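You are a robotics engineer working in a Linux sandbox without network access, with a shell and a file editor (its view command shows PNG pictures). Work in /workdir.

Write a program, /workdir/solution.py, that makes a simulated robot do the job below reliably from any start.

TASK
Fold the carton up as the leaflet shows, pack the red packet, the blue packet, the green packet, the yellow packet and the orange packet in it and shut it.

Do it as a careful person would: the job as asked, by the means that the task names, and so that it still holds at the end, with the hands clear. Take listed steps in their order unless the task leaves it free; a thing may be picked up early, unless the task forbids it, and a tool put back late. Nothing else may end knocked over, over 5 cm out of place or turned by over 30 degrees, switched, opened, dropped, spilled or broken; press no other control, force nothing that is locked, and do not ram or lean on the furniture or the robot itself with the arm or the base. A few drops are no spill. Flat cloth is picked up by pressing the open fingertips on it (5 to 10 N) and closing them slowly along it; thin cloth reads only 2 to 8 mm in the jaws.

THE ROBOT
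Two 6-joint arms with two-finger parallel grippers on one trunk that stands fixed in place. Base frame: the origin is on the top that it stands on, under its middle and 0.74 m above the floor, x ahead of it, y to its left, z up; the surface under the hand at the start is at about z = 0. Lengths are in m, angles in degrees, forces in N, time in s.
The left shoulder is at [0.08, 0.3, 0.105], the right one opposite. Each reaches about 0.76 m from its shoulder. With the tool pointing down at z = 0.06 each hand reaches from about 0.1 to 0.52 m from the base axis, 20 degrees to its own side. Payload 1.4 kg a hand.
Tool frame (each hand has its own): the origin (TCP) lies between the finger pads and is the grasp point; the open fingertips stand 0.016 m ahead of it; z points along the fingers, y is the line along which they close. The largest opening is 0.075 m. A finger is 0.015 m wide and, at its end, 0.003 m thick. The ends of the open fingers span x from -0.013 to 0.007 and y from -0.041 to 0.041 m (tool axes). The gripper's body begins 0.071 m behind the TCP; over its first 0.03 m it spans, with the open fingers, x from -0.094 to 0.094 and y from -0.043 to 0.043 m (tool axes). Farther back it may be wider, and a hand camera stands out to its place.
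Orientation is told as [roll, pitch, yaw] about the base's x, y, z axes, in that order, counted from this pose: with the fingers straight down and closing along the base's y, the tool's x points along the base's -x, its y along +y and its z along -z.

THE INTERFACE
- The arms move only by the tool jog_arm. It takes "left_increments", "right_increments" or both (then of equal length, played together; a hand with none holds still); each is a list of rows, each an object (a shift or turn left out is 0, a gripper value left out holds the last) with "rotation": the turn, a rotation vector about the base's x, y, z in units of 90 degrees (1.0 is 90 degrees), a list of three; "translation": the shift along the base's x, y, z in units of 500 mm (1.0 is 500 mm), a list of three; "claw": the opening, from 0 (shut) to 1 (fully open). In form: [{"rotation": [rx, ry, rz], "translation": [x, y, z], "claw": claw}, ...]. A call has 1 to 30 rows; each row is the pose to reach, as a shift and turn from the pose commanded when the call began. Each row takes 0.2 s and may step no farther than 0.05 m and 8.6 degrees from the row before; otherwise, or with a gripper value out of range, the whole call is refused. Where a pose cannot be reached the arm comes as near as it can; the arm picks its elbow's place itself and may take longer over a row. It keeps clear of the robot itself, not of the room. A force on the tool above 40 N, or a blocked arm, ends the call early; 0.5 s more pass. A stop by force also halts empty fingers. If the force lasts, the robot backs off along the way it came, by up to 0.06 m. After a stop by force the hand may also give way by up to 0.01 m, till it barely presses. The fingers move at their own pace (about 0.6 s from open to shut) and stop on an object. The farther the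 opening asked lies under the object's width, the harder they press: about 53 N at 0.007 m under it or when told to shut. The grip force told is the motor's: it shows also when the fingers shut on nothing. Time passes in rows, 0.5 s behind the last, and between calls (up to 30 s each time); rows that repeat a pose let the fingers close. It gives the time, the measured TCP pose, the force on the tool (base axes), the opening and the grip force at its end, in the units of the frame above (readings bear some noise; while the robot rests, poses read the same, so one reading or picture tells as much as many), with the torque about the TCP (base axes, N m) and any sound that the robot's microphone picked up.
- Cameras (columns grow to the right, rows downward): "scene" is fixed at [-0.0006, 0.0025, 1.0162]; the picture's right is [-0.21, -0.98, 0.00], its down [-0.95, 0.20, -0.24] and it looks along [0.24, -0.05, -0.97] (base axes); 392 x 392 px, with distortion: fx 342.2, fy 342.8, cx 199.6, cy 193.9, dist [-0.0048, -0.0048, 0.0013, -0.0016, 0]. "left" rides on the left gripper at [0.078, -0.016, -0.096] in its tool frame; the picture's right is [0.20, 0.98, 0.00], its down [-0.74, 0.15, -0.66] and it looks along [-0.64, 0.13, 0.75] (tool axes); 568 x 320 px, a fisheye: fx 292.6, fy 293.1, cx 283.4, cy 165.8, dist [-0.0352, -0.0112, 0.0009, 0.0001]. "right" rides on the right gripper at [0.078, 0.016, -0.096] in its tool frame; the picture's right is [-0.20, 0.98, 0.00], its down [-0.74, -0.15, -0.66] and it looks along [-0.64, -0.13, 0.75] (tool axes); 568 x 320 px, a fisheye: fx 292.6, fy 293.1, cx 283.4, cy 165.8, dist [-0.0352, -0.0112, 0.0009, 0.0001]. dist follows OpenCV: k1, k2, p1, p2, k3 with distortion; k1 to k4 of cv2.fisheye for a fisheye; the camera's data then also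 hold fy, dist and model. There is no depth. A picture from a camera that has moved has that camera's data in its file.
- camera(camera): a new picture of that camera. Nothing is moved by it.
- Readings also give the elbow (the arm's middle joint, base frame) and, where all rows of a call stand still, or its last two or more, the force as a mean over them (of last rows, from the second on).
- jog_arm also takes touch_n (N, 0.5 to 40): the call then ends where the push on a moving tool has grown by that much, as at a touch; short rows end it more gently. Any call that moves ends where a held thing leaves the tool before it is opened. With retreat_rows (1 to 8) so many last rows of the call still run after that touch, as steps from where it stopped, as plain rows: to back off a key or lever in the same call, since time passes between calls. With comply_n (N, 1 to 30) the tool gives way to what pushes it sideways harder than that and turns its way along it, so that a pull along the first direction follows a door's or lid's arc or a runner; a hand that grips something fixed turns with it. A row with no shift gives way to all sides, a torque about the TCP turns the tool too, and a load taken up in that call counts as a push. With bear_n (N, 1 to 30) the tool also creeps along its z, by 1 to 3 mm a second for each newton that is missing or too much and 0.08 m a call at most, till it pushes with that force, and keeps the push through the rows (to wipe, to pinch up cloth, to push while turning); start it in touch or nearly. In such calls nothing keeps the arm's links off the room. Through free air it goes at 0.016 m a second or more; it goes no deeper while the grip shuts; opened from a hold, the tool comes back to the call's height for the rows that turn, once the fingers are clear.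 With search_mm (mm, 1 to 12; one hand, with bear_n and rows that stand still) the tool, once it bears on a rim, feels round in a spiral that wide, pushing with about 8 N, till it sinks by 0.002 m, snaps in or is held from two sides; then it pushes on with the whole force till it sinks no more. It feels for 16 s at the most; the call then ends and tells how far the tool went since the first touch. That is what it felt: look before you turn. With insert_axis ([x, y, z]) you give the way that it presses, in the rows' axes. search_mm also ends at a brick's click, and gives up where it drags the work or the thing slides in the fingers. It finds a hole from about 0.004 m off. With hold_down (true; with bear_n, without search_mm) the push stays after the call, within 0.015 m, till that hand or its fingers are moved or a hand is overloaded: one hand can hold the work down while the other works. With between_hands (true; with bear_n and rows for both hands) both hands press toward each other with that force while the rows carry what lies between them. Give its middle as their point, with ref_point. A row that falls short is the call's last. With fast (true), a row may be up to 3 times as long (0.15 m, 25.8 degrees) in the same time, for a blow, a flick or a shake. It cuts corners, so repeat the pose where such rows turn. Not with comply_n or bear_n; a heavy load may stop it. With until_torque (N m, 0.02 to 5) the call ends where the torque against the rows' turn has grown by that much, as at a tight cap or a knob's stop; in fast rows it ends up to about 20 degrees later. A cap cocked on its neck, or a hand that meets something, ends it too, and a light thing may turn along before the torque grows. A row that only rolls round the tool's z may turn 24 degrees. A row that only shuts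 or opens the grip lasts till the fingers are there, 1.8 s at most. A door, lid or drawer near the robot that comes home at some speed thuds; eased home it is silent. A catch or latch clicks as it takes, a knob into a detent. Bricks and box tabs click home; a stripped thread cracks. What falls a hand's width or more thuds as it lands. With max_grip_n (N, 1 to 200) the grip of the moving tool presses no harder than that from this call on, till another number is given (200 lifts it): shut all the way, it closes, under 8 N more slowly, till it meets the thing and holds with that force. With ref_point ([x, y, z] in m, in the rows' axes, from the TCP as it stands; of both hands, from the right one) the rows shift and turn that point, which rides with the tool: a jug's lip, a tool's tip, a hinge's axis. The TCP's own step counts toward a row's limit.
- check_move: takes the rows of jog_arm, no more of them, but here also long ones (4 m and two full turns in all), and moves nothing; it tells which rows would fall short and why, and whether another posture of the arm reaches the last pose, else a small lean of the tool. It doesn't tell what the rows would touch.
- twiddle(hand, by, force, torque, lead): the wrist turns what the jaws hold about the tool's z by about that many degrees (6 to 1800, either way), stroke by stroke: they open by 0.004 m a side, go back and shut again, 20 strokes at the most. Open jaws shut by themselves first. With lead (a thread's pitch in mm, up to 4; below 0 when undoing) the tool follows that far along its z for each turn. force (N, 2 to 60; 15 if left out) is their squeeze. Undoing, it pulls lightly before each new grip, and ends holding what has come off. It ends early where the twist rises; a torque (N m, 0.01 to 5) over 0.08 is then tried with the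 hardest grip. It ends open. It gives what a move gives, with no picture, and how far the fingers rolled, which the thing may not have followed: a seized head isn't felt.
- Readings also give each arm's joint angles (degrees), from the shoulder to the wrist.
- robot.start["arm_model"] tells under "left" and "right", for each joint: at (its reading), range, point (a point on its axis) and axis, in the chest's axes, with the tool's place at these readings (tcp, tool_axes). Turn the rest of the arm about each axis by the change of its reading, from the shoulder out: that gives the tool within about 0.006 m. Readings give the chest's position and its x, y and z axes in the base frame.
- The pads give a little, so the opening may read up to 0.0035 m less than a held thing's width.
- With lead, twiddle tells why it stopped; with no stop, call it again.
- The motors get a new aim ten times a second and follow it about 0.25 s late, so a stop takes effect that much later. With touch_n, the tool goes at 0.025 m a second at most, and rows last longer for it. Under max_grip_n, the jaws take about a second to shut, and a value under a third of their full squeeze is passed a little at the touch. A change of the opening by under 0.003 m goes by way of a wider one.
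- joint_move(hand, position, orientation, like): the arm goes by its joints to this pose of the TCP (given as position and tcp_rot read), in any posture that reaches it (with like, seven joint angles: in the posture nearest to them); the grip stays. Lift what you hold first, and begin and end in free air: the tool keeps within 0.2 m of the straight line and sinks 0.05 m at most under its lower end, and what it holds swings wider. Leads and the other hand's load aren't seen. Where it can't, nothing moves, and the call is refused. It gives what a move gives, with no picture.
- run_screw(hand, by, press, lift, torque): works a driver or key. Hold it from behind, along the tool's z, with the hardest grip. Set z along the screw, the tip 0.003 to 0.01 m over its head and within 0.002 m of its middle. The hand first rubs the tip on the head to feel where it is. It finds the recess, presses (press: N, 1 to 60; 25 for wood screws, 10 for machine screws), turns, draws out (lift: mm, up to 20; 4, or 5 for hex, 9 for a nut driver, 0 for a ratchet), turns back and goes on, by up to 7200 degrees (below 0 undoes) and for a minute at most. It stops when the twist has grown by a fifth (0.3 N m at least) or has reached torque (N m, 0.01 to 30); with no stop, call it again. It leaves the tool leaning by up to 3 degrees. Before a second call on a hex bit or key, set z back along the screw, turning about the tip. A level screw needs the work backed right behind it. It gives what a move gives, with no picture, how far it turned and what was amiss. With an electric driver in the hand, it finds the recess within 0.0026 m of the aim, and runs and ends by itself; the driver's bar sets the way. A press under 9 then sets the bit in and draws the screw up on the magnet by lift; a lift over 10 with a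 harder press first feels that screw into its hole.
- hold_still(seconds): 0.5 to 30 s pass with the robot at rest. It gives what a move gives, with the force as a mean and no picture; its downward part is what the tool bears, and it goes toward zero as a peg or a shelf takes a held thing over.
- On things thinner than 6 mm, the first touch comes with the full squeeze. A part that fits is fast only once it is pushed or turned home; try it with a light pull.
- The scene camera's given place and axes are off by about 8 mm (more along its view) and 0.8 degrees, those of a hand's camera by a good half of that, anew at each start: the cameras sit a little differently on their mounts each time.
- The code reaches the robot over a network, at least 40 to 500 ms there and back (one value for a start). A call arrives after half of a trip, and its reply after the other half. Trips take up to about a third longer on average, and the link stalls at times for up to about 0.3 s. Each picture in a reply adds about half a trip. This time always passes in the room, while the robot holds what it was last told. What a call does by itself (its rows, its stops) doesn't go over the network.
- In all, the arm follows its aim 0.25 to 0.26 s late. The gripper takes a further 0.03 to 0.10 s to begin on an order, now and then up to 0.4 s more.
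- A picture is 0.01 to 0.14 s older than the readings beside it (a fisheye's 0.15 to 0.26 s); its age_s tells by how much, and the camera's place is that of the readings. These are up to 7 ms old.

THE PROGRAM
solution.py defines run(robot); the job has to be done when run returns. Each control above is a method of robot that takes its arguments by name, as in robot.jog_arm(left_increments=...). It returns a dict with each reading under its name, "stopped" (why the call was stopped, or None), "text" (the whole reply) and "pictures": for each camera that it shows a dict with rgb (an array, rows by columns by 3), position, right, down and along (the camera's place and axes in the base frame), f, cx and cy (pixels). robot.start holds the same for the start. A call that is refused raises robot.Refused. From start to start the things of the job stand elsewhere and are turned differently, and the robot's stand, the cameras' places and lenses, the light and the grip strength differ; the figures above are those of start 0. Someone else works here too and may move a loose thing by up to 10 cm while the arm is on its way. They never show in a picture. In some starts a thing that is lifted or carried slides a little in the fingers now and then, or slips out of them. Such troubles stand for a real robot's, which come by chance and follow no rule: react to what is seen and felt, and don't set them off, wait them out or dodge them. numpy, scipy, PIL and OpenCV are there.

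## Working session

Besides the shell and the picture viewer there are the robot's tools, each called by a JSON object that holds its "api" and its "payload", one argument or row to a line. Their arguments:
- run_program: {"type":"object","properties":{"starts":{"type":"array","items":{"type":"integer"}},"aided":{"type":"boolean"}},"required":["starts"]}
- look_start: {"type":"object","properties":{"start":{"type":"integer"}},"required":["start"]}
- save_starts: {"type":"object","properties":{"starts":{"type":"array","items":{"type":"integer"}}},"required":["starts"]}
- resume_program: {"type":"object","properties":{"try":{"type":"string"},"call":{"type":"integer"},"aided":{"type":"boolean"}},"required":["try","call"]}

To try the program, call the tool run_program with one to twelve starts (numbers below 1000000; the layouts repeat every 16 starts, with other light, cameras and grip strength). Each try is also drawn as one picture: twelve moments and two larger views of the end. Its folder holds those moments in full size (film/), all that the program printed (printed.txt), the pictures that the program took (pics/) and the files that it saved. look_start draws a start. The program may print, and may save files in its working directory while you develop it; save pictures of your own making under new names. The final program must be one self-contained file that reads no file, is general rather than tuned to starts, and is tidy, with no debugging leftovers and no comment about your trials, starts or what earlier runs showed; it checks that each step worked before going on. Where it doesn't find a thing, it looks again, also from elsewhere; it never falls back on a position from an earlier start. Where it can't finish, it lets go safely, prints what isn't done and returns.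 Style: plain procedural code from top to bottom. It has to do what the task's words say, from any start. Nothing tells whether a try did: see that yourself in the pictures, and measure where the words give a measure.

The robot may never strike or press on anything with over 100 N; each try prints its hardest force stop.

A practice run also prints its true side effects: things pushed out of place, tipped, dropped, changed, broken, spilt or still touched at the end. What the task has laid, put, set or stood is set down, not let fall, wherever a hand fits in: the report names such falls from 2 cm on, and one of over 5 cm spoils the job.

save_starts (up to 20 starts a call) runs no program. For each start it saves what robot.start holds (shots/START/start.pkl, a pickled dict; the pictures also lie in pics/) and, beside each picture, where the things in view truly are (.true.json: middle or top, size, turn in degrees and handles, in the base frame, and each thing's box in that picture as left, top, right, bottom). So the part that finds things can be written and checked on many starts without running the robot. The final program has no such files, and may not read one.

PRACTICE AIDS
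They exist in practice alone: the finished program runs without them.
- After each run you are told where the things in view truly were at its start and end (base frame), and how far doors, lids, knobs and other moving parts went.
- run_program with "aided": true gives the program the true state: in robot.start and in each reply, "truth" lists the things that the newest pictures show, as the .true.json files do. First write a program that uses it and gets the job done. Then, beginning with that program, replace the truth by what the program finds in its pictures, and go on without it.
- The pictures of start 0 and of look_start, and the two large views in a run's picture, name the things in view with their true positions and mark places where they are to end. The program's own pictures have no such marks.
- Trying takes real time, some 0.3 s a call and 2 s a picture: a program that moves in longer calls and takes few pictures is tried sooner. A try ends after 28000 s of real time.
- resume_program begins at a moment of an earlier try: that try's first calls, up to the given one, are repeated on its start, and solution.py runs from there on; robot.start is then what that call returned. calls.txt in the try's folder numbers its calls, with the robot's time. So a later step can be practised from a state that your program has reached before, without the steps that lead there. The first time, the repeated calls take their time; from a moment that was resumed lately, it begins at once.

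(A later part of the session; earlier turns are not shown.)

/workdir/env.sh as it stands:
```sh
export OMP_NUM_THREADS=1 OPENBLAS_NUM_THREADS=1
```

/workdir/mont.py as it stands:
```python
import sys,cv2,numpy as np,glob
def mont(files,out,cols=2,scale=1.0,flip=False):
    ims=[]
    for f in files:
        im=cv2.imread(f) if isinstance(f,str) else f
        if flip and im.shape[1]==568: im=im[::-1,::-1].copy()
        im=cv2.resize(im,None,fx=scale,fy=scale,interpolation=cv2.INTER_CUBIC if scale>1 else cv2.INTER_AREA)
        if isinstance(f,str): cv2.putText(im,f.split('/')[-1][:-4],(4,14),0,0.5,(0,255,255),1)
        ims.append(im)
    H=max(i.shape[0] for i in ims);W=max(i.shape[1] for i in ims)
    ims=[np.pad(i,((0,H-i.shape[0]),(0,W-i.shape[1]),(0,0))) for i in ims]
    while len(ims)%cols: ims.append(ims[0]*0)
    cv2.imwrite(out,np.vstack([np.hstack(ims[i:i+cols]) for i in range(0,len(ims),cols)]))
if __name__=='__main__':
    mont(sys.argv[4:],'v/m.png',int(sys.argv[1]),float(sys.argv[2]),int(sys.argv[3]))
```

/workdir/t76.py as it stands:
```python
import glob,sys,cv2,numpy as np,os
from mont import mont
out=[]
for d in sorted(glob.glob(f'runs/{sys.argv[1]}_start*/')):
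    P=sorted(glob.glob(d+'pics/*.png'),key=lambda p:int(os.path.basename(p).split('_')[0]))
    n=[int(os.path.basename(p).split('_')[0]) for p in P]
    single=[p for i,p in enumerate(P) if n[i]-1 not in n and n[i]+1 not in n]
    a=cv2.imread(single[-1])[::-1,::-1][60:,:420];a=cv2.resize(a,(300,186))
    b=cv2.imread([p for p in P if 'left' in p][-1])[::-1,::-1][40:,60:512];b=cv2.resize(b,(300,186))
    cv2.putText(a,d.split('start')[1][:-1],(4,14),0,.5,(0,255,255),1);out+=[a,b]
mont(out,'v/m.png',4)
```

```bash
cd /workdir && . ./env.sh && cmp solution.py old/solution_084.py && echo same && python3 t76.py 084 && ls runs | grep 084 && wc solution.py
```

```text
same
084_start600
084_start601
084_start602
084_start604
084_start606
084_start607
084_start608
084_start610
084_start612
084_start613
084_start615
084_start619
 1656  9303 73333 solution.py
```

View /workdir/v/m.png

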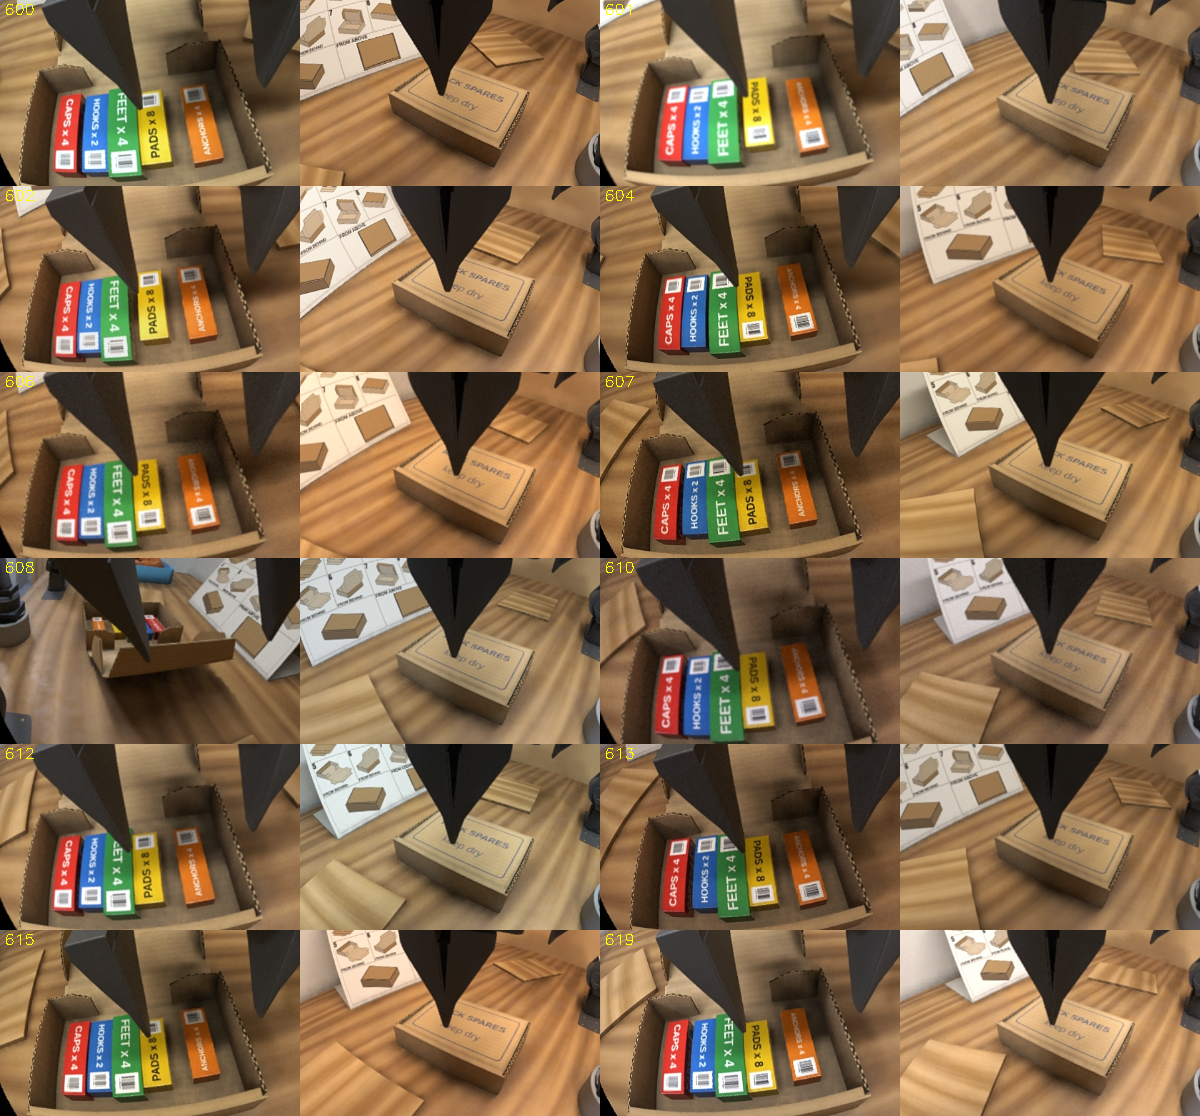

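```bash
cd /workdir && for s in 601 602 604 607 615 619; do echo == $s; cat runs/084_start$s/printed.txt; ls runs/084_start$s; done; cat t76.py
```

```text
== 601
packing the yellow packet: it is not under the fingers
The carton is folded, packed and shut.
calls.txt
film
film.png
pics
printed.txt
solution.py
== 602
packing the green packet: it is not under the fingers
The carton is folded, packed and shut.
calls.txt
film
film.png
pics
printed.txt
solution.py
== 604
shutting the lid: the lid is caught on something
shutting the lid: the lid is caught on something
The carton is folded, packed and shut.
calls.txt
film
film.png
pics
printed.txt
solution.py
== 607
packing the blue packet: it is not under the fingers
The carton is folded, packed and shut.
calls.txt
film
film.png
pics
printed.txt
solution.py
== 615
packing the green packet: it is not in the fingers
The carton is folded, packed and shut.
calls.txt
film
film.png
pics
printed.txt
solution.py
== 619
packing the yellow packet: it is not under the fingers
The carton is folded, packed and shut.
calls.txt
film
film.png
pics
printed.txt
solution.py
import glob,sys,cv2,numpy as np,os
from mont import mont
out=[]
for d in sorted(glob.glob(f'runs/{sys.argv[1]}_start*/')):
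    P=sorted(glob.glob(d+'pics/*.png'),key=lambda p:int(os.path.basename(p).split('_')[0]))
    n=[int(os.path.basename(p).split('_')[0]) for p in P]
    single=[p for i,p in enumerate(P) if n[i]-1 not in n and n[i]+1 not in n]
    a=cv2.imread(single[-1])[::-1,::-1][60:,:420];a=cv2.resize(a,(300,186))
    b=cv2.imread([p for p in P if 'left' in p][-1])[::-1,::-1][40:,60:512];b=cv2.resize(b,(300,186))
    cv2.putText(a,d.split('start')[1][:-1],(4,14),0,.5,(0,255,255),1);out+=[a,b]
mont(out,'v/m.png',4)
```

```bash
cd /workdir && for s in 608 615 604 601; do echo == $s; ls runs/084_start$s/pics | grep png | tr '\n' ' '; echo; done; grep -n "" runs/084_start615/calls.txt | sed -n 1,400p | cut -c1-170 | awk 'NR>150 && NR<300'
```

```text
== 608
000_left.png 000_right.png 000_scene.png 003_left.png 006_left.png 009_left.png 012_right.png 014_right.png 017_right.png 023_left.png 024_right.png 026_left.png 029_left.png 031_left.png 034_left.png 036_right.png 039_right.png 041_right.png 044_right.png 077_left.png 078_right.png 109_right.png 110_left.png 119_left.png 120_right.png 128_left.png 129_right.png 138_right.png 139_left.png 147_right.png 148_left.png 157_left.png 158_right.png 165_left.png 166_right.png 183_left.png 184_right.png 195_left.png 196_right.png 200_left.png 201_right.png 210_left.png 211_right.png 214_left.png 215_right.png 224_left.png 225_right.png 229_left.png 230_right.png 238_left.png 239_right.png 244_left.png 245_right.png 247_left.png 250_left.png 257_left.png 258_right.png 264_left.png 266_left.png 269_left.png 277_left.png 278_right.png 284_right.png 289_left.png 291_left.png 293_left.png 301_left.png 302_right.png 309_right.png 313_right.png 315_right.png 317_right.png 326_right.png 327_left.png 333_right.png 337_right.png 339_right.png 341_right.png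 349_right.png 350_left.png 359_right.png 364_left.png 366_right.png 371_left.png 372_right.png 384_left.png 385_right.png 
== 615
000_left.png 000_right.png 000_scene.png 004_left.png 006_left.png 009_left.png 012_right.png 014_right.png 017_right.png 023_left.png 024_right.png 030_left.png 031_right.png 033_left.png 036_left.png 038_left.png 041_left.png 043_right.png 046_right.png 048_right.png 051_right.png 083_left.png 084_right.png 114_right.png 115_left.png 124_left.png 125_right.png 133_left.png 134_right.png 143_right.png 144_left.png 152_right.png 153_left.png 162_left.png 163_right.png 170_left.png 171_right.png 192_left.png 193_right.png 204_left.png 205_right.png 209_left.png 210_right.png 219_left.png 220_right.png 223_left.png 224_right.png 233_left.png 234_right.png 238_left.png 239_right.png 246_left.png 247_right.png 253_left.png 254_right.png 256_left.png 258_left.png 266_left.png 267_right.png 273_left.png 275_left.png 277_left.png 286_left.png 287_right.png 295_right.png 299_left.png 301_left.png 304_left.png 311_left.png 312_right.png 322_left.png 325_left.png 327_right.png 334_right.png 335_left.png 341_right.png 346_right.png 348_right.png 350_right.png 357_right.png 358_left.png 364_right.png 369_right.png 371_right.png 373_right.png 375_right.png 386_right.png 387_left.png 396_right.png 401_left.png 402_right.png 407_left.png 408_right.png 421_left.png 422_right.png 
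== 604
000_left.png 000_right.png 000_scene.png 003_left.png 006_left.png 008_left.png 011_right.png 013_right.png 016_right.png 022_left.png 023_right.png 025_left.png 028_left.png 030_left.png 033_left.png 035_right.png 038_right.png 040_right.png 043_right.png 073_left.png 074_right.png 104_right.png 105_left.png 114_left.png 115_right.png 123_left.png 124_right.png 133_right.png 134_left.png 142_right.png 143_left.png 152_left.png 153_right.png 160_left.png 161_right.png 176_left.png 177_right.png 188_left.png 189_right.png 193_left.png 194_right.png 203_left.png 204_right.png 207_left.png 208_right.png 218_left.png 219_right.png 222_left.png 223_right.png 231_left.png 232_right.png 237_left.png 238_right.png 240_left.png 243_left.png 250_left.png 251_right.png 258_left.png 261_left.png 263_left.png 271_left.png 272_right.png 278_left.png 283_left.png 285_left.png 287_left.png 295_left.png 296_right.png 304_right.png 308_right.png 310_right.png 312_right.png 320_right.png 321_left.png 330_right.png 334_right.png 336_right.png 338_right.png 349_right.png 350_left.png 358_right.png 363_left.png 364_right.png 372_left.png 373_right.png 381_left.png 382_right.png 387_left.png 388_right.png 393_left.png 394_right.png 406_left.png 407_right.png 
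== 601
000_left.png 000_right.png 000_scene.png 003_left.png 006_left.png 008_left.png 011_right.png 013_right.png 016_right.png 021_left.png 023_right.png 029_left.png 030_right.png 032_left.png 035_left.png 037_left.png 039_left.png 042_right.png 044_right.png 047_right.png 049_right.png 081_left.png 083_right.png 120_right.png 121_left.png 130_left.png 131_right.png 139_left.png 140_right.png 149_right.png 150_left.png 155_left.png 156_right.png 164_right.png 165_left.png 173_left.png 174_right.png 181_left.png 182_right.png 197_left.png 198_right.png 209_left.png 210_right.png 214_left.png 215_right.png 224_left.png 225_right.png 228_left.png 229_right.png 238_left.png 239_right.png 243_left.png 244_right.png 251_left.png 252_right.png 258_left.png 259_right.png 261_left.png 263_left.png 265_left.png 274_left.png 275_right.png 282_left.png 284_left.png 286_left.png 296_left.png 297_right.png 305_left.png 309_left.png 311_left.png 314_left.png 323_left.png 324_right.png 331_left.png 336_left.png 338_left.png 340_left.png 342_left.png 344_right.png 346_right.png 355_right.png 357_right.png 359_right.png 368_right.png 369_left.png 376_right.png 380_left.png 382_left.png 385_left.png 387_left.png 389_right.png 391_right.png 398_right.png 399_left.png 406_right.png 412_left.png 413_right.png 418_left.png 419_right.png 432_left.png 433_right.png 
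151:151 462.1 s hold_still
152:152 465.8 s jog_arm
153:153 468.7 s jog_arm
154:154 469.1 s camera
155:155 469.8 s camera
156:156 476.7 s jog_arm
157:157 481.1 s jog_arm
158:158 483.1 s jog_arm
159:159 485.2 s jog_arm
160:160 488.6 s jog_arm
161:161 492.5 s hold_still
162:162 496.2 s jog_arm
163:163 499.1 s jog_arm
164:164 503.1 s jog_arm
165:165 503.6 s camera
166:166 504.2 s camera
167:167 512.1 s jog_arm
168:168 514.2 s jog_arm
169:169 514.7 s camera
170:170 515.3 s camera
171:171 520.9 s jog_arm
172:172 527.9 s jog_arm
173:173 530.4 s jog_arm
174:174 538.5 s hold_still
175:175 544.3 s jog_arm
176:176 547.2 s jog_arm
177:177 551.4 s jog_arm
178:178 551.9 s camera
179:179 552.5 s camera
180:180 561.0 s jog_arm
181:181 563.1 s jog_arm
182:182 563.5 s camera
183:183 564.2 s camera
184:184 569.4 s jog_arm
185:185 576.4 s jog_arm
186:186 578.7 s jog_arm
187:187 586.6 s hold_still
188:188 591.8 s jog_arm
189:189 595.0 s jog_arm
190:190 597.5 s jog_arm
191:191 597.9 s camera
192:192 598.6 s camera
193:193 606.0 s jog_arm
194:194 608.2 s jog_arm
195:195 608.6 s camera
196:196 609.2 s camera
197:197 615.0 s jog_arm
198:198 620.6 s jog_arm
199:199 624.5 s hold_still
200:200 628.3 s jog_arm
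201:201 631.3 s jog_arm
202:202 635.2 s jog_arm
203:203 635.7 s camera
204:204 636.3 s camera
205:205 645.1 s jog_arm
206:206 652.5 s jog_arm
207:207 653.9 s jog_arm
208:208 657.4 s jog_arm
209:209 658.0 s camera
210:210 658.6 s camera
211:211 662.8 s jog_arm
212:212 663.2 s camera
213:213 665.8 s jog_arm
214:214 666.2 s camera
215:215 669.1 s jog_arm
216:216 670.4 s jog_arm
217:217 673.6 s jog_arm
218:218 677.1 s jog_arm
219:219 679.2 s jog_arm
220:220 682.8 s jog_arm
221:221 683.2 s camera
222:222 683.8 s camera
223:223 686.9 s jog_arm
224:224 689.3 s jog_arm
225:225 691.5 s jog_arm
226:226 694.0 s jog_arm
227:227 695.4 s jog_arm
228:228 695.8 s camera
229:229 698.9 s jog_arm
230:230 699.3 s camera
231:231 701.9 s jog_arm
232:232 702.2 s camera
233:233 704.9 s jog_arm
234:234 706.3 s jog_arm
235:235 707.6 s jog_arm
236:236 710.8 s jog_arm
237:237 714.1 s jog_arm
238:238 716.3 s jog_arm
239:239 721.0 s jog_arm
240:240 721.5 s camera
241:241 722.1 s camera
242:242 725.4 s jog_arm
243:243 726.6 s jog_arm
244:244 727.8 s jog_arm
245:245 730.1 s jog_arm
246:246 732.3 s jog_arm
247:247 735.0 s jog_arm
248:248 738.6 s jog_arm
249:249 739.1 s camera
250:250 743.9 s jog_arm
251:251 746.0 s jog_arm
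252:252 749.8 s jog_arm
253:253 750.2 s camera
254:254 753.4 s jog_arm
255:255 753.8 s camera
256:256 756.5 s jog_arm
257:257 756.9 s camera
258:258 759.9 s jog_arm
259:259 761.2 s jog_arm
260:260 764.8 s jog_arm
261:261 768.4 s jog_arm
262:262 770.5 s jog_arm
263:263 775.5 s jog_arm
264:264 775.9 s camera
265:265 776.5 s camera
266:266 779.8 s jog_arm
267:267 780.9 s jog_arm
268:268 783.8 s jog_arm
269:269 784.9 s joint_move
270:270 786.0 s joint_move
271:271 787.2 s jog_arm
272:272 790.0 s jog_arm
273:273 792.7 s jog_arm
274:274 795.9 s jog_arm
275:275 796.4 s camera
276:276 798.8 s jog_arm
277:277 799.2 s camera
278:278 803.3 s jog_arm
279:279 803.7 s camera
280:280 806.6 s jog_arm
281:281 807.9 s jog_arm
282:282 811.4 s jog_arm
283:283 814.8 s jog_arm
284:284 817.0 s jog_arm
285:285 818.6 s jog_arm
286:286 819.0 s camera
287:287 819.6 s camera
288:288 822.9 s jog_arm
289:289 825.2 s jog_arm
290:290 827.3 s jog_arm
291:291 829.9 s jog_arm
292:292 831.3 s jog_arm
293:293 831.7 s camera
294:294 837.0 s jog_arm
295:295 839.1 s jog_arm
296:296 841.0 s jog_arm
297:297 841.4 s camera
298:298 844.7 s jog_arm
299:299 845.2 s camera
```

```bash
cd /workdir && grep -n "not in the fingers\|not under the fingers\|caught on something" solution.py; cat mont.py
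```

```text
1408:        raise Trouble('it is not in the fingers')
1423:    raise Trouble('it is not under the fingers')
1571:        raise Trouble('the lid is caught on something')
import sys,cv2,numpy as np,glob
def mont(files,out,cols=2,scale=1.0,flip=False):
    ims=[]
    for f in files:
        im=cv2.imread(f) if isinstance(f,str) else f
        if flip and im.shape[1]==568: im=im[::-1,::-1].copy()
        im=cv2.resize(im,None,fx=scale,fy=scale,interpolation=cv2.INTER_CUBIC if scale>1 else cv2.INTER_AREA)
        if isinstance(f,str): cv2.putText(im,f.split('/')[-1][:-4],(4,14),0,0.5,(0,255,255),1)
        ims.append(im)
    H=max(i.shape[0] for i in ims);W=max(i.shape[1] for i in ims)
    ims=[np.pad(i,((0,H-i.shape[0]),(0,W-i.shape[1]),(0,0))) for i in ims]
    while len(ims)%cols: ims.append(ims[0]*0)
    cv2.imwrite(out,np.vstack([np.hstack(ims[i:i+cols]) for i in range(0,len(ims),cols)]))
if __name__=='__main__':
    mont(sys.argv[4:],'v/m.png',int(sys.argv[1]),float(sys.argv[2]),int(sys.argv[3]))
```

```bash
cd /workdir && . ./env.sh && python3 - <<'E'
from mont import mont
r='runs/084_start%s/pics/%s.png'
mont([r%(608,'359_right'),r%(615,'322_left'),r%(615,'325_left'),r%(615,'327_right'),r%(615,'299_left'),r%(615,'304_left'),r%(615,'311_left'),r%(615,'312_right'),r%(615,'334_right')],'v/m1.png',3,0.75,1)
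mont([r%(604,n) for n in ['363_left','364_right','372_left','373_right','381_left','382_right','387_left','388_right','393_left','394_right','406_left','407_right']],'v/m2.png',4,0.6,1)
E
sed -n 1365,1450p solution.py
```

```text
    return bool(fit)


def corners(name):
    return apply(world['packets'][name], CORNERS * SIZES[name] / 1000)


def under_packet(hand, name):
    """The frame on the table under a packet, turned the way that suits this hand's wrist."""
    T = world['packets'][name]
    sites = [placed(*T[:2, 3], heading(T) + flip) for flip in (0, 180)]
    return min(sites, key=lambda site: abs(joints_for(hand, spot(site, hand, 0, 0, 75, 0, 0))[5]))


def hovers_over(name):
    """Bring the nearer hand above the packet's last known place, and tell whether it shows between the fingers."""
    world['packer'] = hand = 'left' if world['packets'][name][1, 3] > 0 else 'right'
    for _ in range(4):
        site = under_packet(hand, name)
        if not (go_look(hand, (-10, 0, 75, 0, 0), 1, site) and sees(hand, name)):
            break
        if np.linalg.norm((world['packets'][name] - site)[:2, 3]) < 0.02:
            return True
    return False


def find_packet(name):
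    if name in world['packets'] and hovers_over(name):
        return
    hands = world['packer'], other(world['packer'])
    for claw, places, hand in itertools.product((1, 0), (BOARD_VIEWS, OVERVIEWS), hands):
        if any(go_look(hand, place, claw) and sees(hand, name) and hovers_over(name) for place in places):
            return
    raise Unfinished(f'the {name} packet is not to be seen')


def holds(hand):
    return arms[hand]['claw'] == 0 and 0.013 < arms[hand]['width'] < 0.032


def carry(hand, way, tight=None):
    move(tight=tight, **{hand: way})
    if not holds(hand):
        raise Trouble('it is not in the fingers')
    if astray(hand) > 0.02:
        raise Trouble('something is in the way')


def feel_top(hand, at, guess):
    """The height in mm at which the shut fingers come to bear on the packet."""
    move(**{hand: [pose(at(guess + 35), 0, rows=3), pose(at(guess + 7), pace=0.01)]})
    for z in np.arange(guess + 1, 2, -6):
        before = tip(hand)[2]
        move(**{hand: pose(at(z))})
        if tip(hand)[2] < 0.0115:
            break
        if before - tip(hand)[2] < 0.003:
            return tip(hand)[2] * 1000
    raise Trouble('it is not under the fingers')


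def put_in(name):
    """Take a packet from above and set it down on the floor of the box."""
    hand = world['packer']
    site = under_packet(hand, name)
    upright = frame(p=(0, 0, -0.075)) @ inverse(site) @ spot(site, hand, 0, 0, 75, 0, 0)
    outside = lambda z: site @ frame(p=(0, 0, z / 1000)) @ upright
    inside = lambda z, y=ROW[name][0]: carton() @ frame(p=(0.005, y / 1000, z / 1000)) @ upright
    low = feel_top(hand, outside, max(corners(name)[:, 2].max() * 1000, 22)) - 10
    astride = [pose(outside(low + 28)), pose(claw=0.6, rows=3), pose(), pose(outside(low), pace=0.01)]
    move(tight=0.002, **{hand: astride})
    move(grip=25, **{hand: [pose(claw=0), pose(rows=5)]})
    underhang = sum(SIZES[name][1:]) - arms[hand]['width'] * 1000 - 12
    try:
        carry(hand, pose(outside(72), pace=0.012))
        carry(hand, [pose(inside(72, np.clip((inverse(carton()) @ site)[1, 3] * 1000, -140, 140))), pose(inside(72))])
        if not look([hand, other(hand)]):
            raise Trouble('the box is not under the hand')
        carry(hand, [pose(inside(72)), pose(inside(underhang + 28), pace=0.01)], 0.002)
        carry(hand, [pose(inside(underhang + 1), pace=0.006), pose()])
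    except Trouble:
        if holds(hand):
            move(**{hand: [*raised(hand, 0.072), pose(outside(72)), pose(outside(low), pace=0.01)]})
        raise
    move(grip=200, **{hand: [pose(claw=(arms[hand]['width'] + 0.009) / OPENING), pose(rows=3)]})
    move(**{hand: [pose(inside(32), pace=0.006), pose(inside(75))]})
```

View /workdir/v/m1.png

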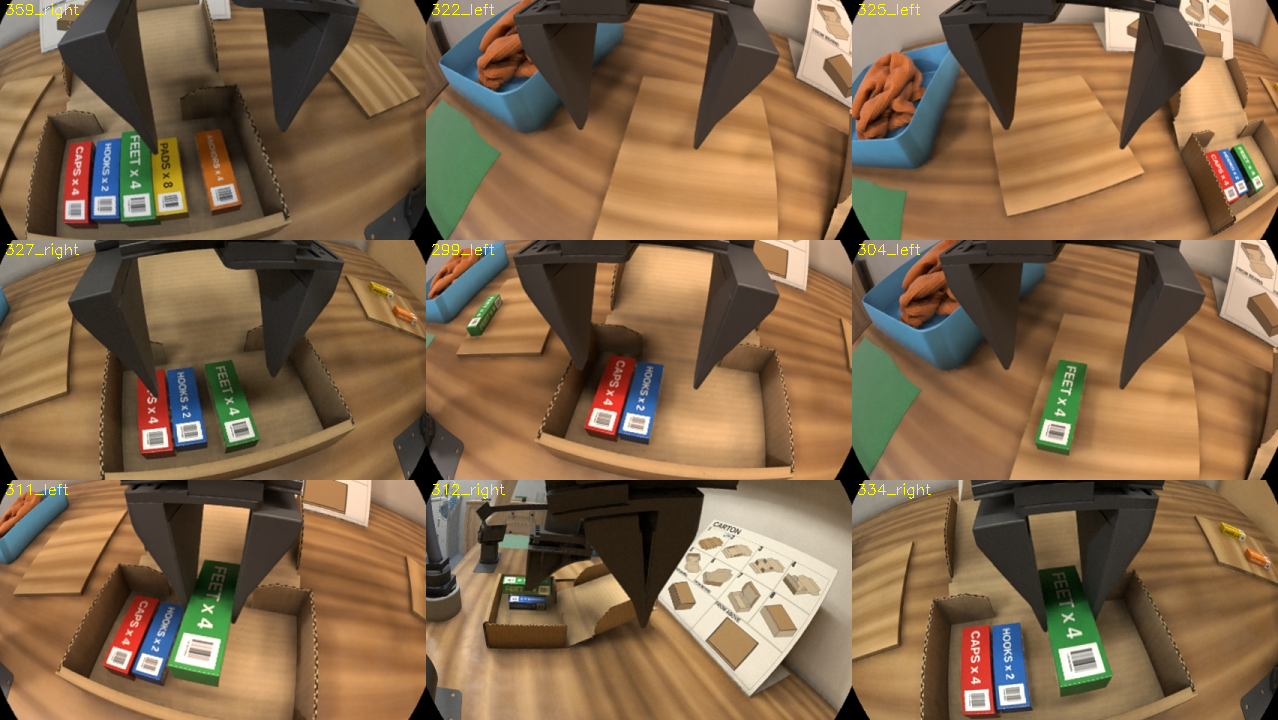

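View /workdir/v/m2.png

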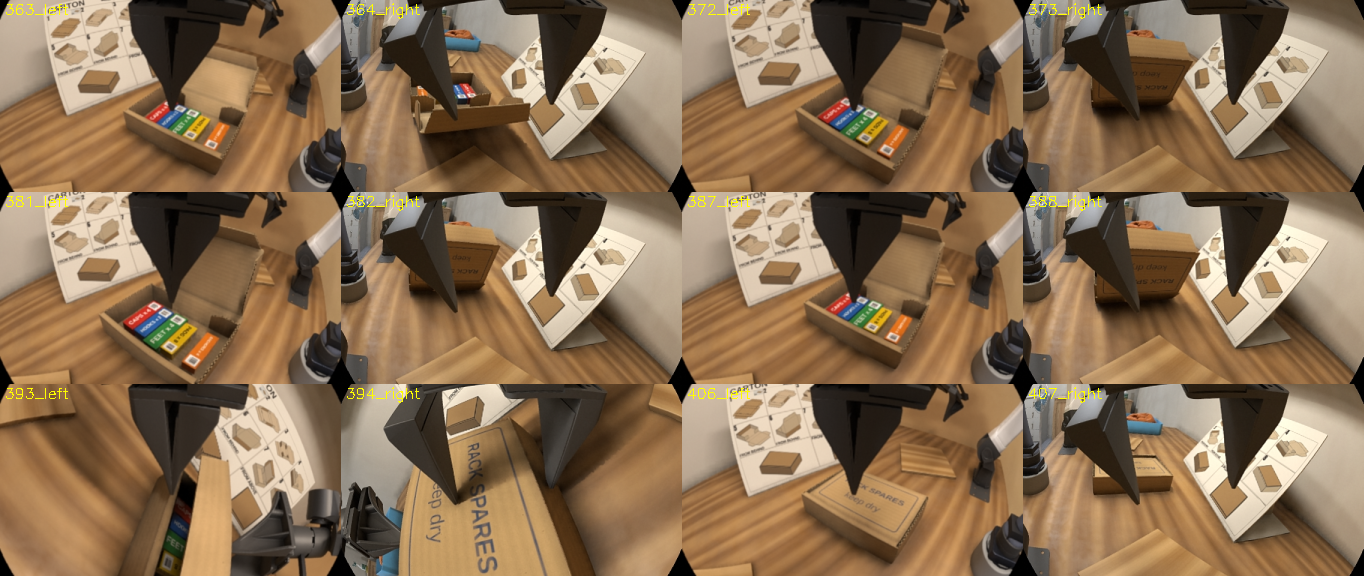

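{"api": "run_program", "payload": {
  "starts": [2001,2003,2006,2013,2017,2019,2022,2029,2012,2007,2000,2009]
}}

```text
start 2001: the program ran to its end; ended at 887 s after 348 calls; force stops 0; side effects: none; picture: runs/085_start2001/film.png
truly, at the start (base frame, m): carton middle [0.185, -0.067, 0.002], turned -95.0 degrees; red packet middle [0.277, 0.331, 0.019], turned 22.0 degrees; carton inside top [0.187, -0.067, 0.003], turned -95.0 degrees; blue packet middle [0.242, 0.258, 0.018], turned 22.0 degrees; green packet middle [0.318, 0.229, 0.019], turned 22.0 degrees; yellow packet middle [0.325, -0.398, 0.018], turned 168.0 degrees; orange packet middle [0.302, -0.312, 0.018], turned 168.0 degrees; right order board middle [0.314, -0.355, 0.005], turned 78.0 degrees; carton right lid wing middle [0.351, -0.19, 0.002], turned to 0.0 degrees (shut 90.0, open 0.0); left order board middle [0.27, 0.269, 0.005], turned -68.0 degrees; carton right back ear middle [0.263, -0.193, 0.002], turned to 0.0 degrees (shut 90.0, open 0.0); carton lid flap middle [0.437, -0.089, 0.002], turned to 0.0 degrees (shut 90.0, open 0.0); carton lid middle [0.358, -0.082, 0.002], turned to -0.0 degrees (shut 90.0, open 0.0); carton right side middle [0.175, -0.185, 0.002], turned to 0.0 degrees (shut 90.0, open 0.0); carton leaflet middle [0.573, 0.071, 0.133], turned -97.0 degrees; carton back wall middle [0.274, -0.074, 0.002], turned to -0.0 degrees (shut 90.0, open 0.0)
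truly, at the end (base frame, m): left order board middle [0.27, 0.269, 0.005], turned -68.0 degrees; right order board middle [0.314, -0.355, 0.005], turned 78.0 degrees; carton wall top middle [0.266, 0.088, 0.047], turned to 82.4 degrees (shut 90.0, open 0.0); carton front wall middle [0.266, 0.091, 0.024], turned to 89.4 degrees (shut 90.0, open 0.0); carton inner wall middle [0.267, 0.084, 0.025], turned to 96.6 degrees (shut 90.0, open 0.0); carton back wall middle [0.281, -0.042, 0.024], turned to 87.4 degrees (shut 90.0, open 0.0); carton lid middle [0.274, 0.018, 0.043], turned to 95.6 degrees (shut 90.0, open 0.0); carton left side middle [0.369, 0.036, 0.024], turned to 90.4 degrees (shut 90.0, open 0.0); carton right side middle [0.178, 0.014, 0.024], turned to 89.7 degrees (shut 90.0, open 0.0); carton right lid wing middle [0.183, 0.009, 0.026], turned to 92.4 degrees (shut 90.0, open 0.0); orange t-shirt middle [0.411, 0.579, 0.035], its own corners (two of the hem, then the upper outer ends) [[0.383, 0.545, 0.006], [0.394, 0.603, 0.005], [0.379, 0.665, 0.005], [0.448, 0.531, 0.005]], the middle of its top edge [0.427, 0.635, 0.026], 20% lying open; blue washing tub middle [0.4, 0.58, 0.035], turned -90.0 degrees; dish cloth middle [0.116, 0.594, 0.0], its own corners [[-0.011, 0.724, 0.001], [-0.016, 0.475, 0.001], [0.237, 0.468, 0.001], [0.241, 0.717, 0.001]], 100% lying open; carton leaflet middle [0.573, 0.071, 0.133], turned -97.0 degrees
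truly, parts that move: carton right lid wing turns from 90 (shut) to 0 (open) degrees: 0 at the start, 0 to 157.3 on the way, 92.4 at the end; carton right back ear turns from 90 (shut) to 0 (open) degrees: 0 at the start, -28.4 to 153.9 on the way, 89.6 at the end; carton lid flap turns from 90 (shut) to 0 (open) degrees: 0 at the start, -20.3 to 111.1 on the way, 83.9 at the end; carton lid turns from 90 (shut) to 0 (open) degrees: -0 at the start, -1.2 to 95.6 on the way, 95.6 at the end; carton right side turns from 90 (shut) to 0 (open) degrees: 0 at the start, 0 to 146.9 on the way, 89.7 at the end; carton back wall turns from 90 (shut) to 0 (open) degrees: -0 at the start, -0.9 to 90.6 on the way, 87.4 at the end; carton left side turns from 90 (shut) to 0 (open) degrees: 0 at the start, 0 to 147.4 on the way, 90.4 at the end; carton left back ear turns from 90 (shut) to 0 (open) degrees: 0 at the start, -30.9 to 152.7 on the way, 89.5 at the end
The carton is folded, packed and shut.

start 2003: the program ran to its end; ended at 841 s after 370 calls; force stops 0; side effects: none; picture: runs/085_start2003/film.png
truly, at the start (base frame, m): carton middle [0.185, 0.024, 0.002], turned -78.0 degrees; red packet middle [0.404, 0.298, 0.019], turned -106.0 degrees; blue packet middle [0.368, 0.371, 0.018], turned -106.0 degrees; green packet middle [0.298, 0.329, 0.019], turned -106.0 degrees; yellow packet middle [0.288, -0.279, 0.018], turned -33.0 degrees; orange packet middle [0.277, -0.368, 0.018], turned -33.0 degrees; left order board middle [0.36, 0.342, 0.005], turned 164.0 degrees; right order board middle [0.282, -0.324, 0.005], turned -123.0 degrees; carton left lid wing middle [0.334, 0.167, 0.002], turned to 0.0 degrees (shut 90.0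, open 0.0); carton left back ear middle [0.247, 0.159, 0.002], turned to 0.0 degrees (shut 90.0, open 0.0); carton lid flap middle [0.432, 0.076, 0.002], turned to 0.0 degrees (shut 90.0, open 0.0); carton lid middle [0.354, 0.06, 0.002], turned to -0.0 degrees (shut 90.0, open 0.0); carton right back ear middle [0.296, -0.074, 0.002], turned to 0.0 degrees (shut 90.0, open 0.0); carton right lid wing middle [0.379, -0.046, 0.002], turned to 0.0 degrees (shut 90.0, open 0.0); carton right side middle [0.209, -0.093, 0.002], turned to 0.0 degrees (shut 90.0, open 0.0); carton back wall middle [0.272, 0.042, 0.002], turned to -0.0 degrees (shut 90.0, open 0.0)
truly, at the end (base frame, m): right order board middle [0.282, -0.324, 0.005], turned -123.0 degrees; left order board middle [0.36, 0.342, 0.005], turned 164.0 degrees; carton wall top middle [0.271, 0.082, 0.047], turned to 81.9 degrees (shut 90.0, open 0.0); carton front wall middle [0.27, 0.085, 0.024], turned to 89.4 degrees (shut 90.0, open 0.0); carton inner wall middle [0.271, 0.078, 0.025], turned to 97.2 degrees (shut 90.0, open 0.0); carton back wall middle [0.281, -0.049, 0.024], turned to 87.4 degrees (shut 90.0, open 0.0); carton lid middle [0.276, 0.012, 0.043], turned to 95.7 degrees (shut 90.0, open 0.0); carton left side middle [0.372, 0.026, 0.024], turned to 89.9 degrees (shut 90.0, open 0.0); carton right side middle [0.18, 0.011, 0.024], turned to 89.8 degrees (shut 90.0, open 0.0); carton right lid wing middle [0.185, 0.006, 0.026], turned to 92.1 degrees (shut 90.0, open 0.0); orange t-shirt middle [0.411, 0.679, 0.035], its own corners (two of the hem, then the upper outer ends) [[0.383, 0.645, 0.006], [0.394, 0.703, 0.005], [0.379, 0.765, 0.005], [0.448, 0.631, 0.005]], the middle of its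 top edge [0.427, 0.735, 0.026], 20% lying open; carton leaflet middle [0.635, -0.063, 0.133], turned -95.0 degrees; blue washing tub middle [0.4, 0.68, 0.035], turned -90.0 degrees
truly, parts that move: carton left lid wing turns from 90 (shut) to 0 (open) degrees: 0 at the start, 0 to 157.4 on the way, 93.2 at the end; carton left back ear turns from 90 (shut) to 0 (open) degrees: 0 at the start, -28.6 to 152.9 on the way, 89.4 at the end; carton lid flap turns from 90 (shut) to 0 (open) degrees: 0 at the start, -19.9 to 112.4 on the way, 83.9 at the end; carton lid turns from 90 (shut) to 0 (open) degrees: -0 at the start, -0.8 to 95.7 on the way, 95.7 at the end; carton right back ear turns from 90 (shut) to 0 (open) degrees: 0 at the start, -30.5 to 153.8 on the way, 89.6 at the end; carton right lid wing turns from 90 (shut) to 0 (open) degrees: 0 at the start, 0 to 157.1 on the way, 92.1 at the end; carton right side turns from 90 (shut) to 0 (open) degrees: 0 at the start, 0 to 147.3 on the way, 89.8 at the end; carton back wall turns from 90 (shut) to 0 (open) degrees: -0 at the start, -1 to 90.6 on the way, 87.4 at the end
The carton is folded, packed and shut.

start 2006: the program ran to its end; ended at 877 s after 370 calls; force stops 0; side effects: none; picture: runs/085_start2006/film.png
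truly, at the start (base frame, m): carton middle [0.171, -0.059, 0.002], turned -94.0 degrees; red packet middle [0.337, 0.302, 0.019], turned -28.0 degrees; carton inside top [0.173, -0.06, 0.003], turned -94.0 degrees; blue packet middle [0.259, 0.282, 0.018], turned -28.0 degrees; green packet middle [0.285, 0.205, 0.019], turned -28.0 degrees; yellow packet middle [0.287, -0.288, 0.018], turned 12.0 degrees; orange packet middle [0.343, -0.358, 0.018], turned 12.0 degrees; right order board middle [0.315, -0.323, 0.005], turned -78.0 degrees; left order board middle [0.285, 0.268, 0.005], turned -118.0 degrees; carton right lid wing middle [0.338, -0.181, 0.002], turned to 0.0 degrees (shut 90.0, open 0.0); carton right back ear middle [0.25, -0.185, 0.002], turned to 0.0 degrees (shut 90.0, open 0.0); carton lid flap middle [0.423, -0.079, 0.002], turned to 0.0 degrees (shut 90.0, open 0.0); carton lid middle [0.344, -0.073, 0.002], turned to -0.0 degrees (shut 90.0, open 0.0); carton left lid wing middle [0.355, 0.036, 0.002], turned to 0.0 degrees (shut 90.0, open 0.0); carton right side middle [0.162, -0.178, 0.002], turned to 0.0 degrees (shut 90.0, open 0.0); carton back wall middle [0.26, -0.066, 0.002], turned to -0.0 degrees (shut 90.0, open 0.0)
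truly, at the end (base frame, m): left order board middle [0.285, 0.268, 0.005], turned -118.0 degrees; right order board middle [0.315, -0.323, 0.005], turned -78.0 degrees; carton wall top middle [0.264, 0.086, 0.047], turned to 81.5 degrees (shut 90.0, open 0.0); carton front wall middle [0.264, 0.09, 0.024], turned to 89.4 degrees (shut 90.0, open 0.0); carton inner wall middle [0.265, 0.083, 0.025], turned to 97.5 degrees (shut 90.0, open 0.0); carton back wall middle [0.279, -0.044, 0.024], turned to 87.4 degrees (shut 90.0, open 0.0); carton lid middle [0.272, 0.016, 0.043], turned to 95.6 degrees (shut 90.0, open 0.0); carton left side middle [0.367, 0.034, 0.024], turned to 90.2 degrees (shut 90.0, open 0.0); carton right side middle [0.175, 0.012, 0.024], turned to 89.7 degrees (shut 90.0, open 0.0); carton right lid wing middle [0.181, 0.008, 0.026], turned to 92.3 degrees (shut 90.0, open 0.0); orange t-shirt middle [0.411, 0.579, 0.035], its own corners (two of the hem, then the upper outer ends) [[0.383, 0.545, 0.006], [0.394, 0.603, 0.005], [0.379, 0.665, 0.005], [0.448, 0.531, 0.005]], the middle of its top edge [0.427, 0.635, 0.026], 20% lying open; blue washing tub middle [0.4, 0.58, 0.035], turned -90.0 degrees; dish cloth middle [0.116, 0.594, 0.0], its own corners [[-0.011, 0.724, 0.001], [-0.016, 0.475, 0.001], [0.237, 0.468, 0.001], [0.241, 0.717, 0.001]], 100% lying open; carton leaflet middle [0.596, 0.057, 0.133], turned -104.0 degrees
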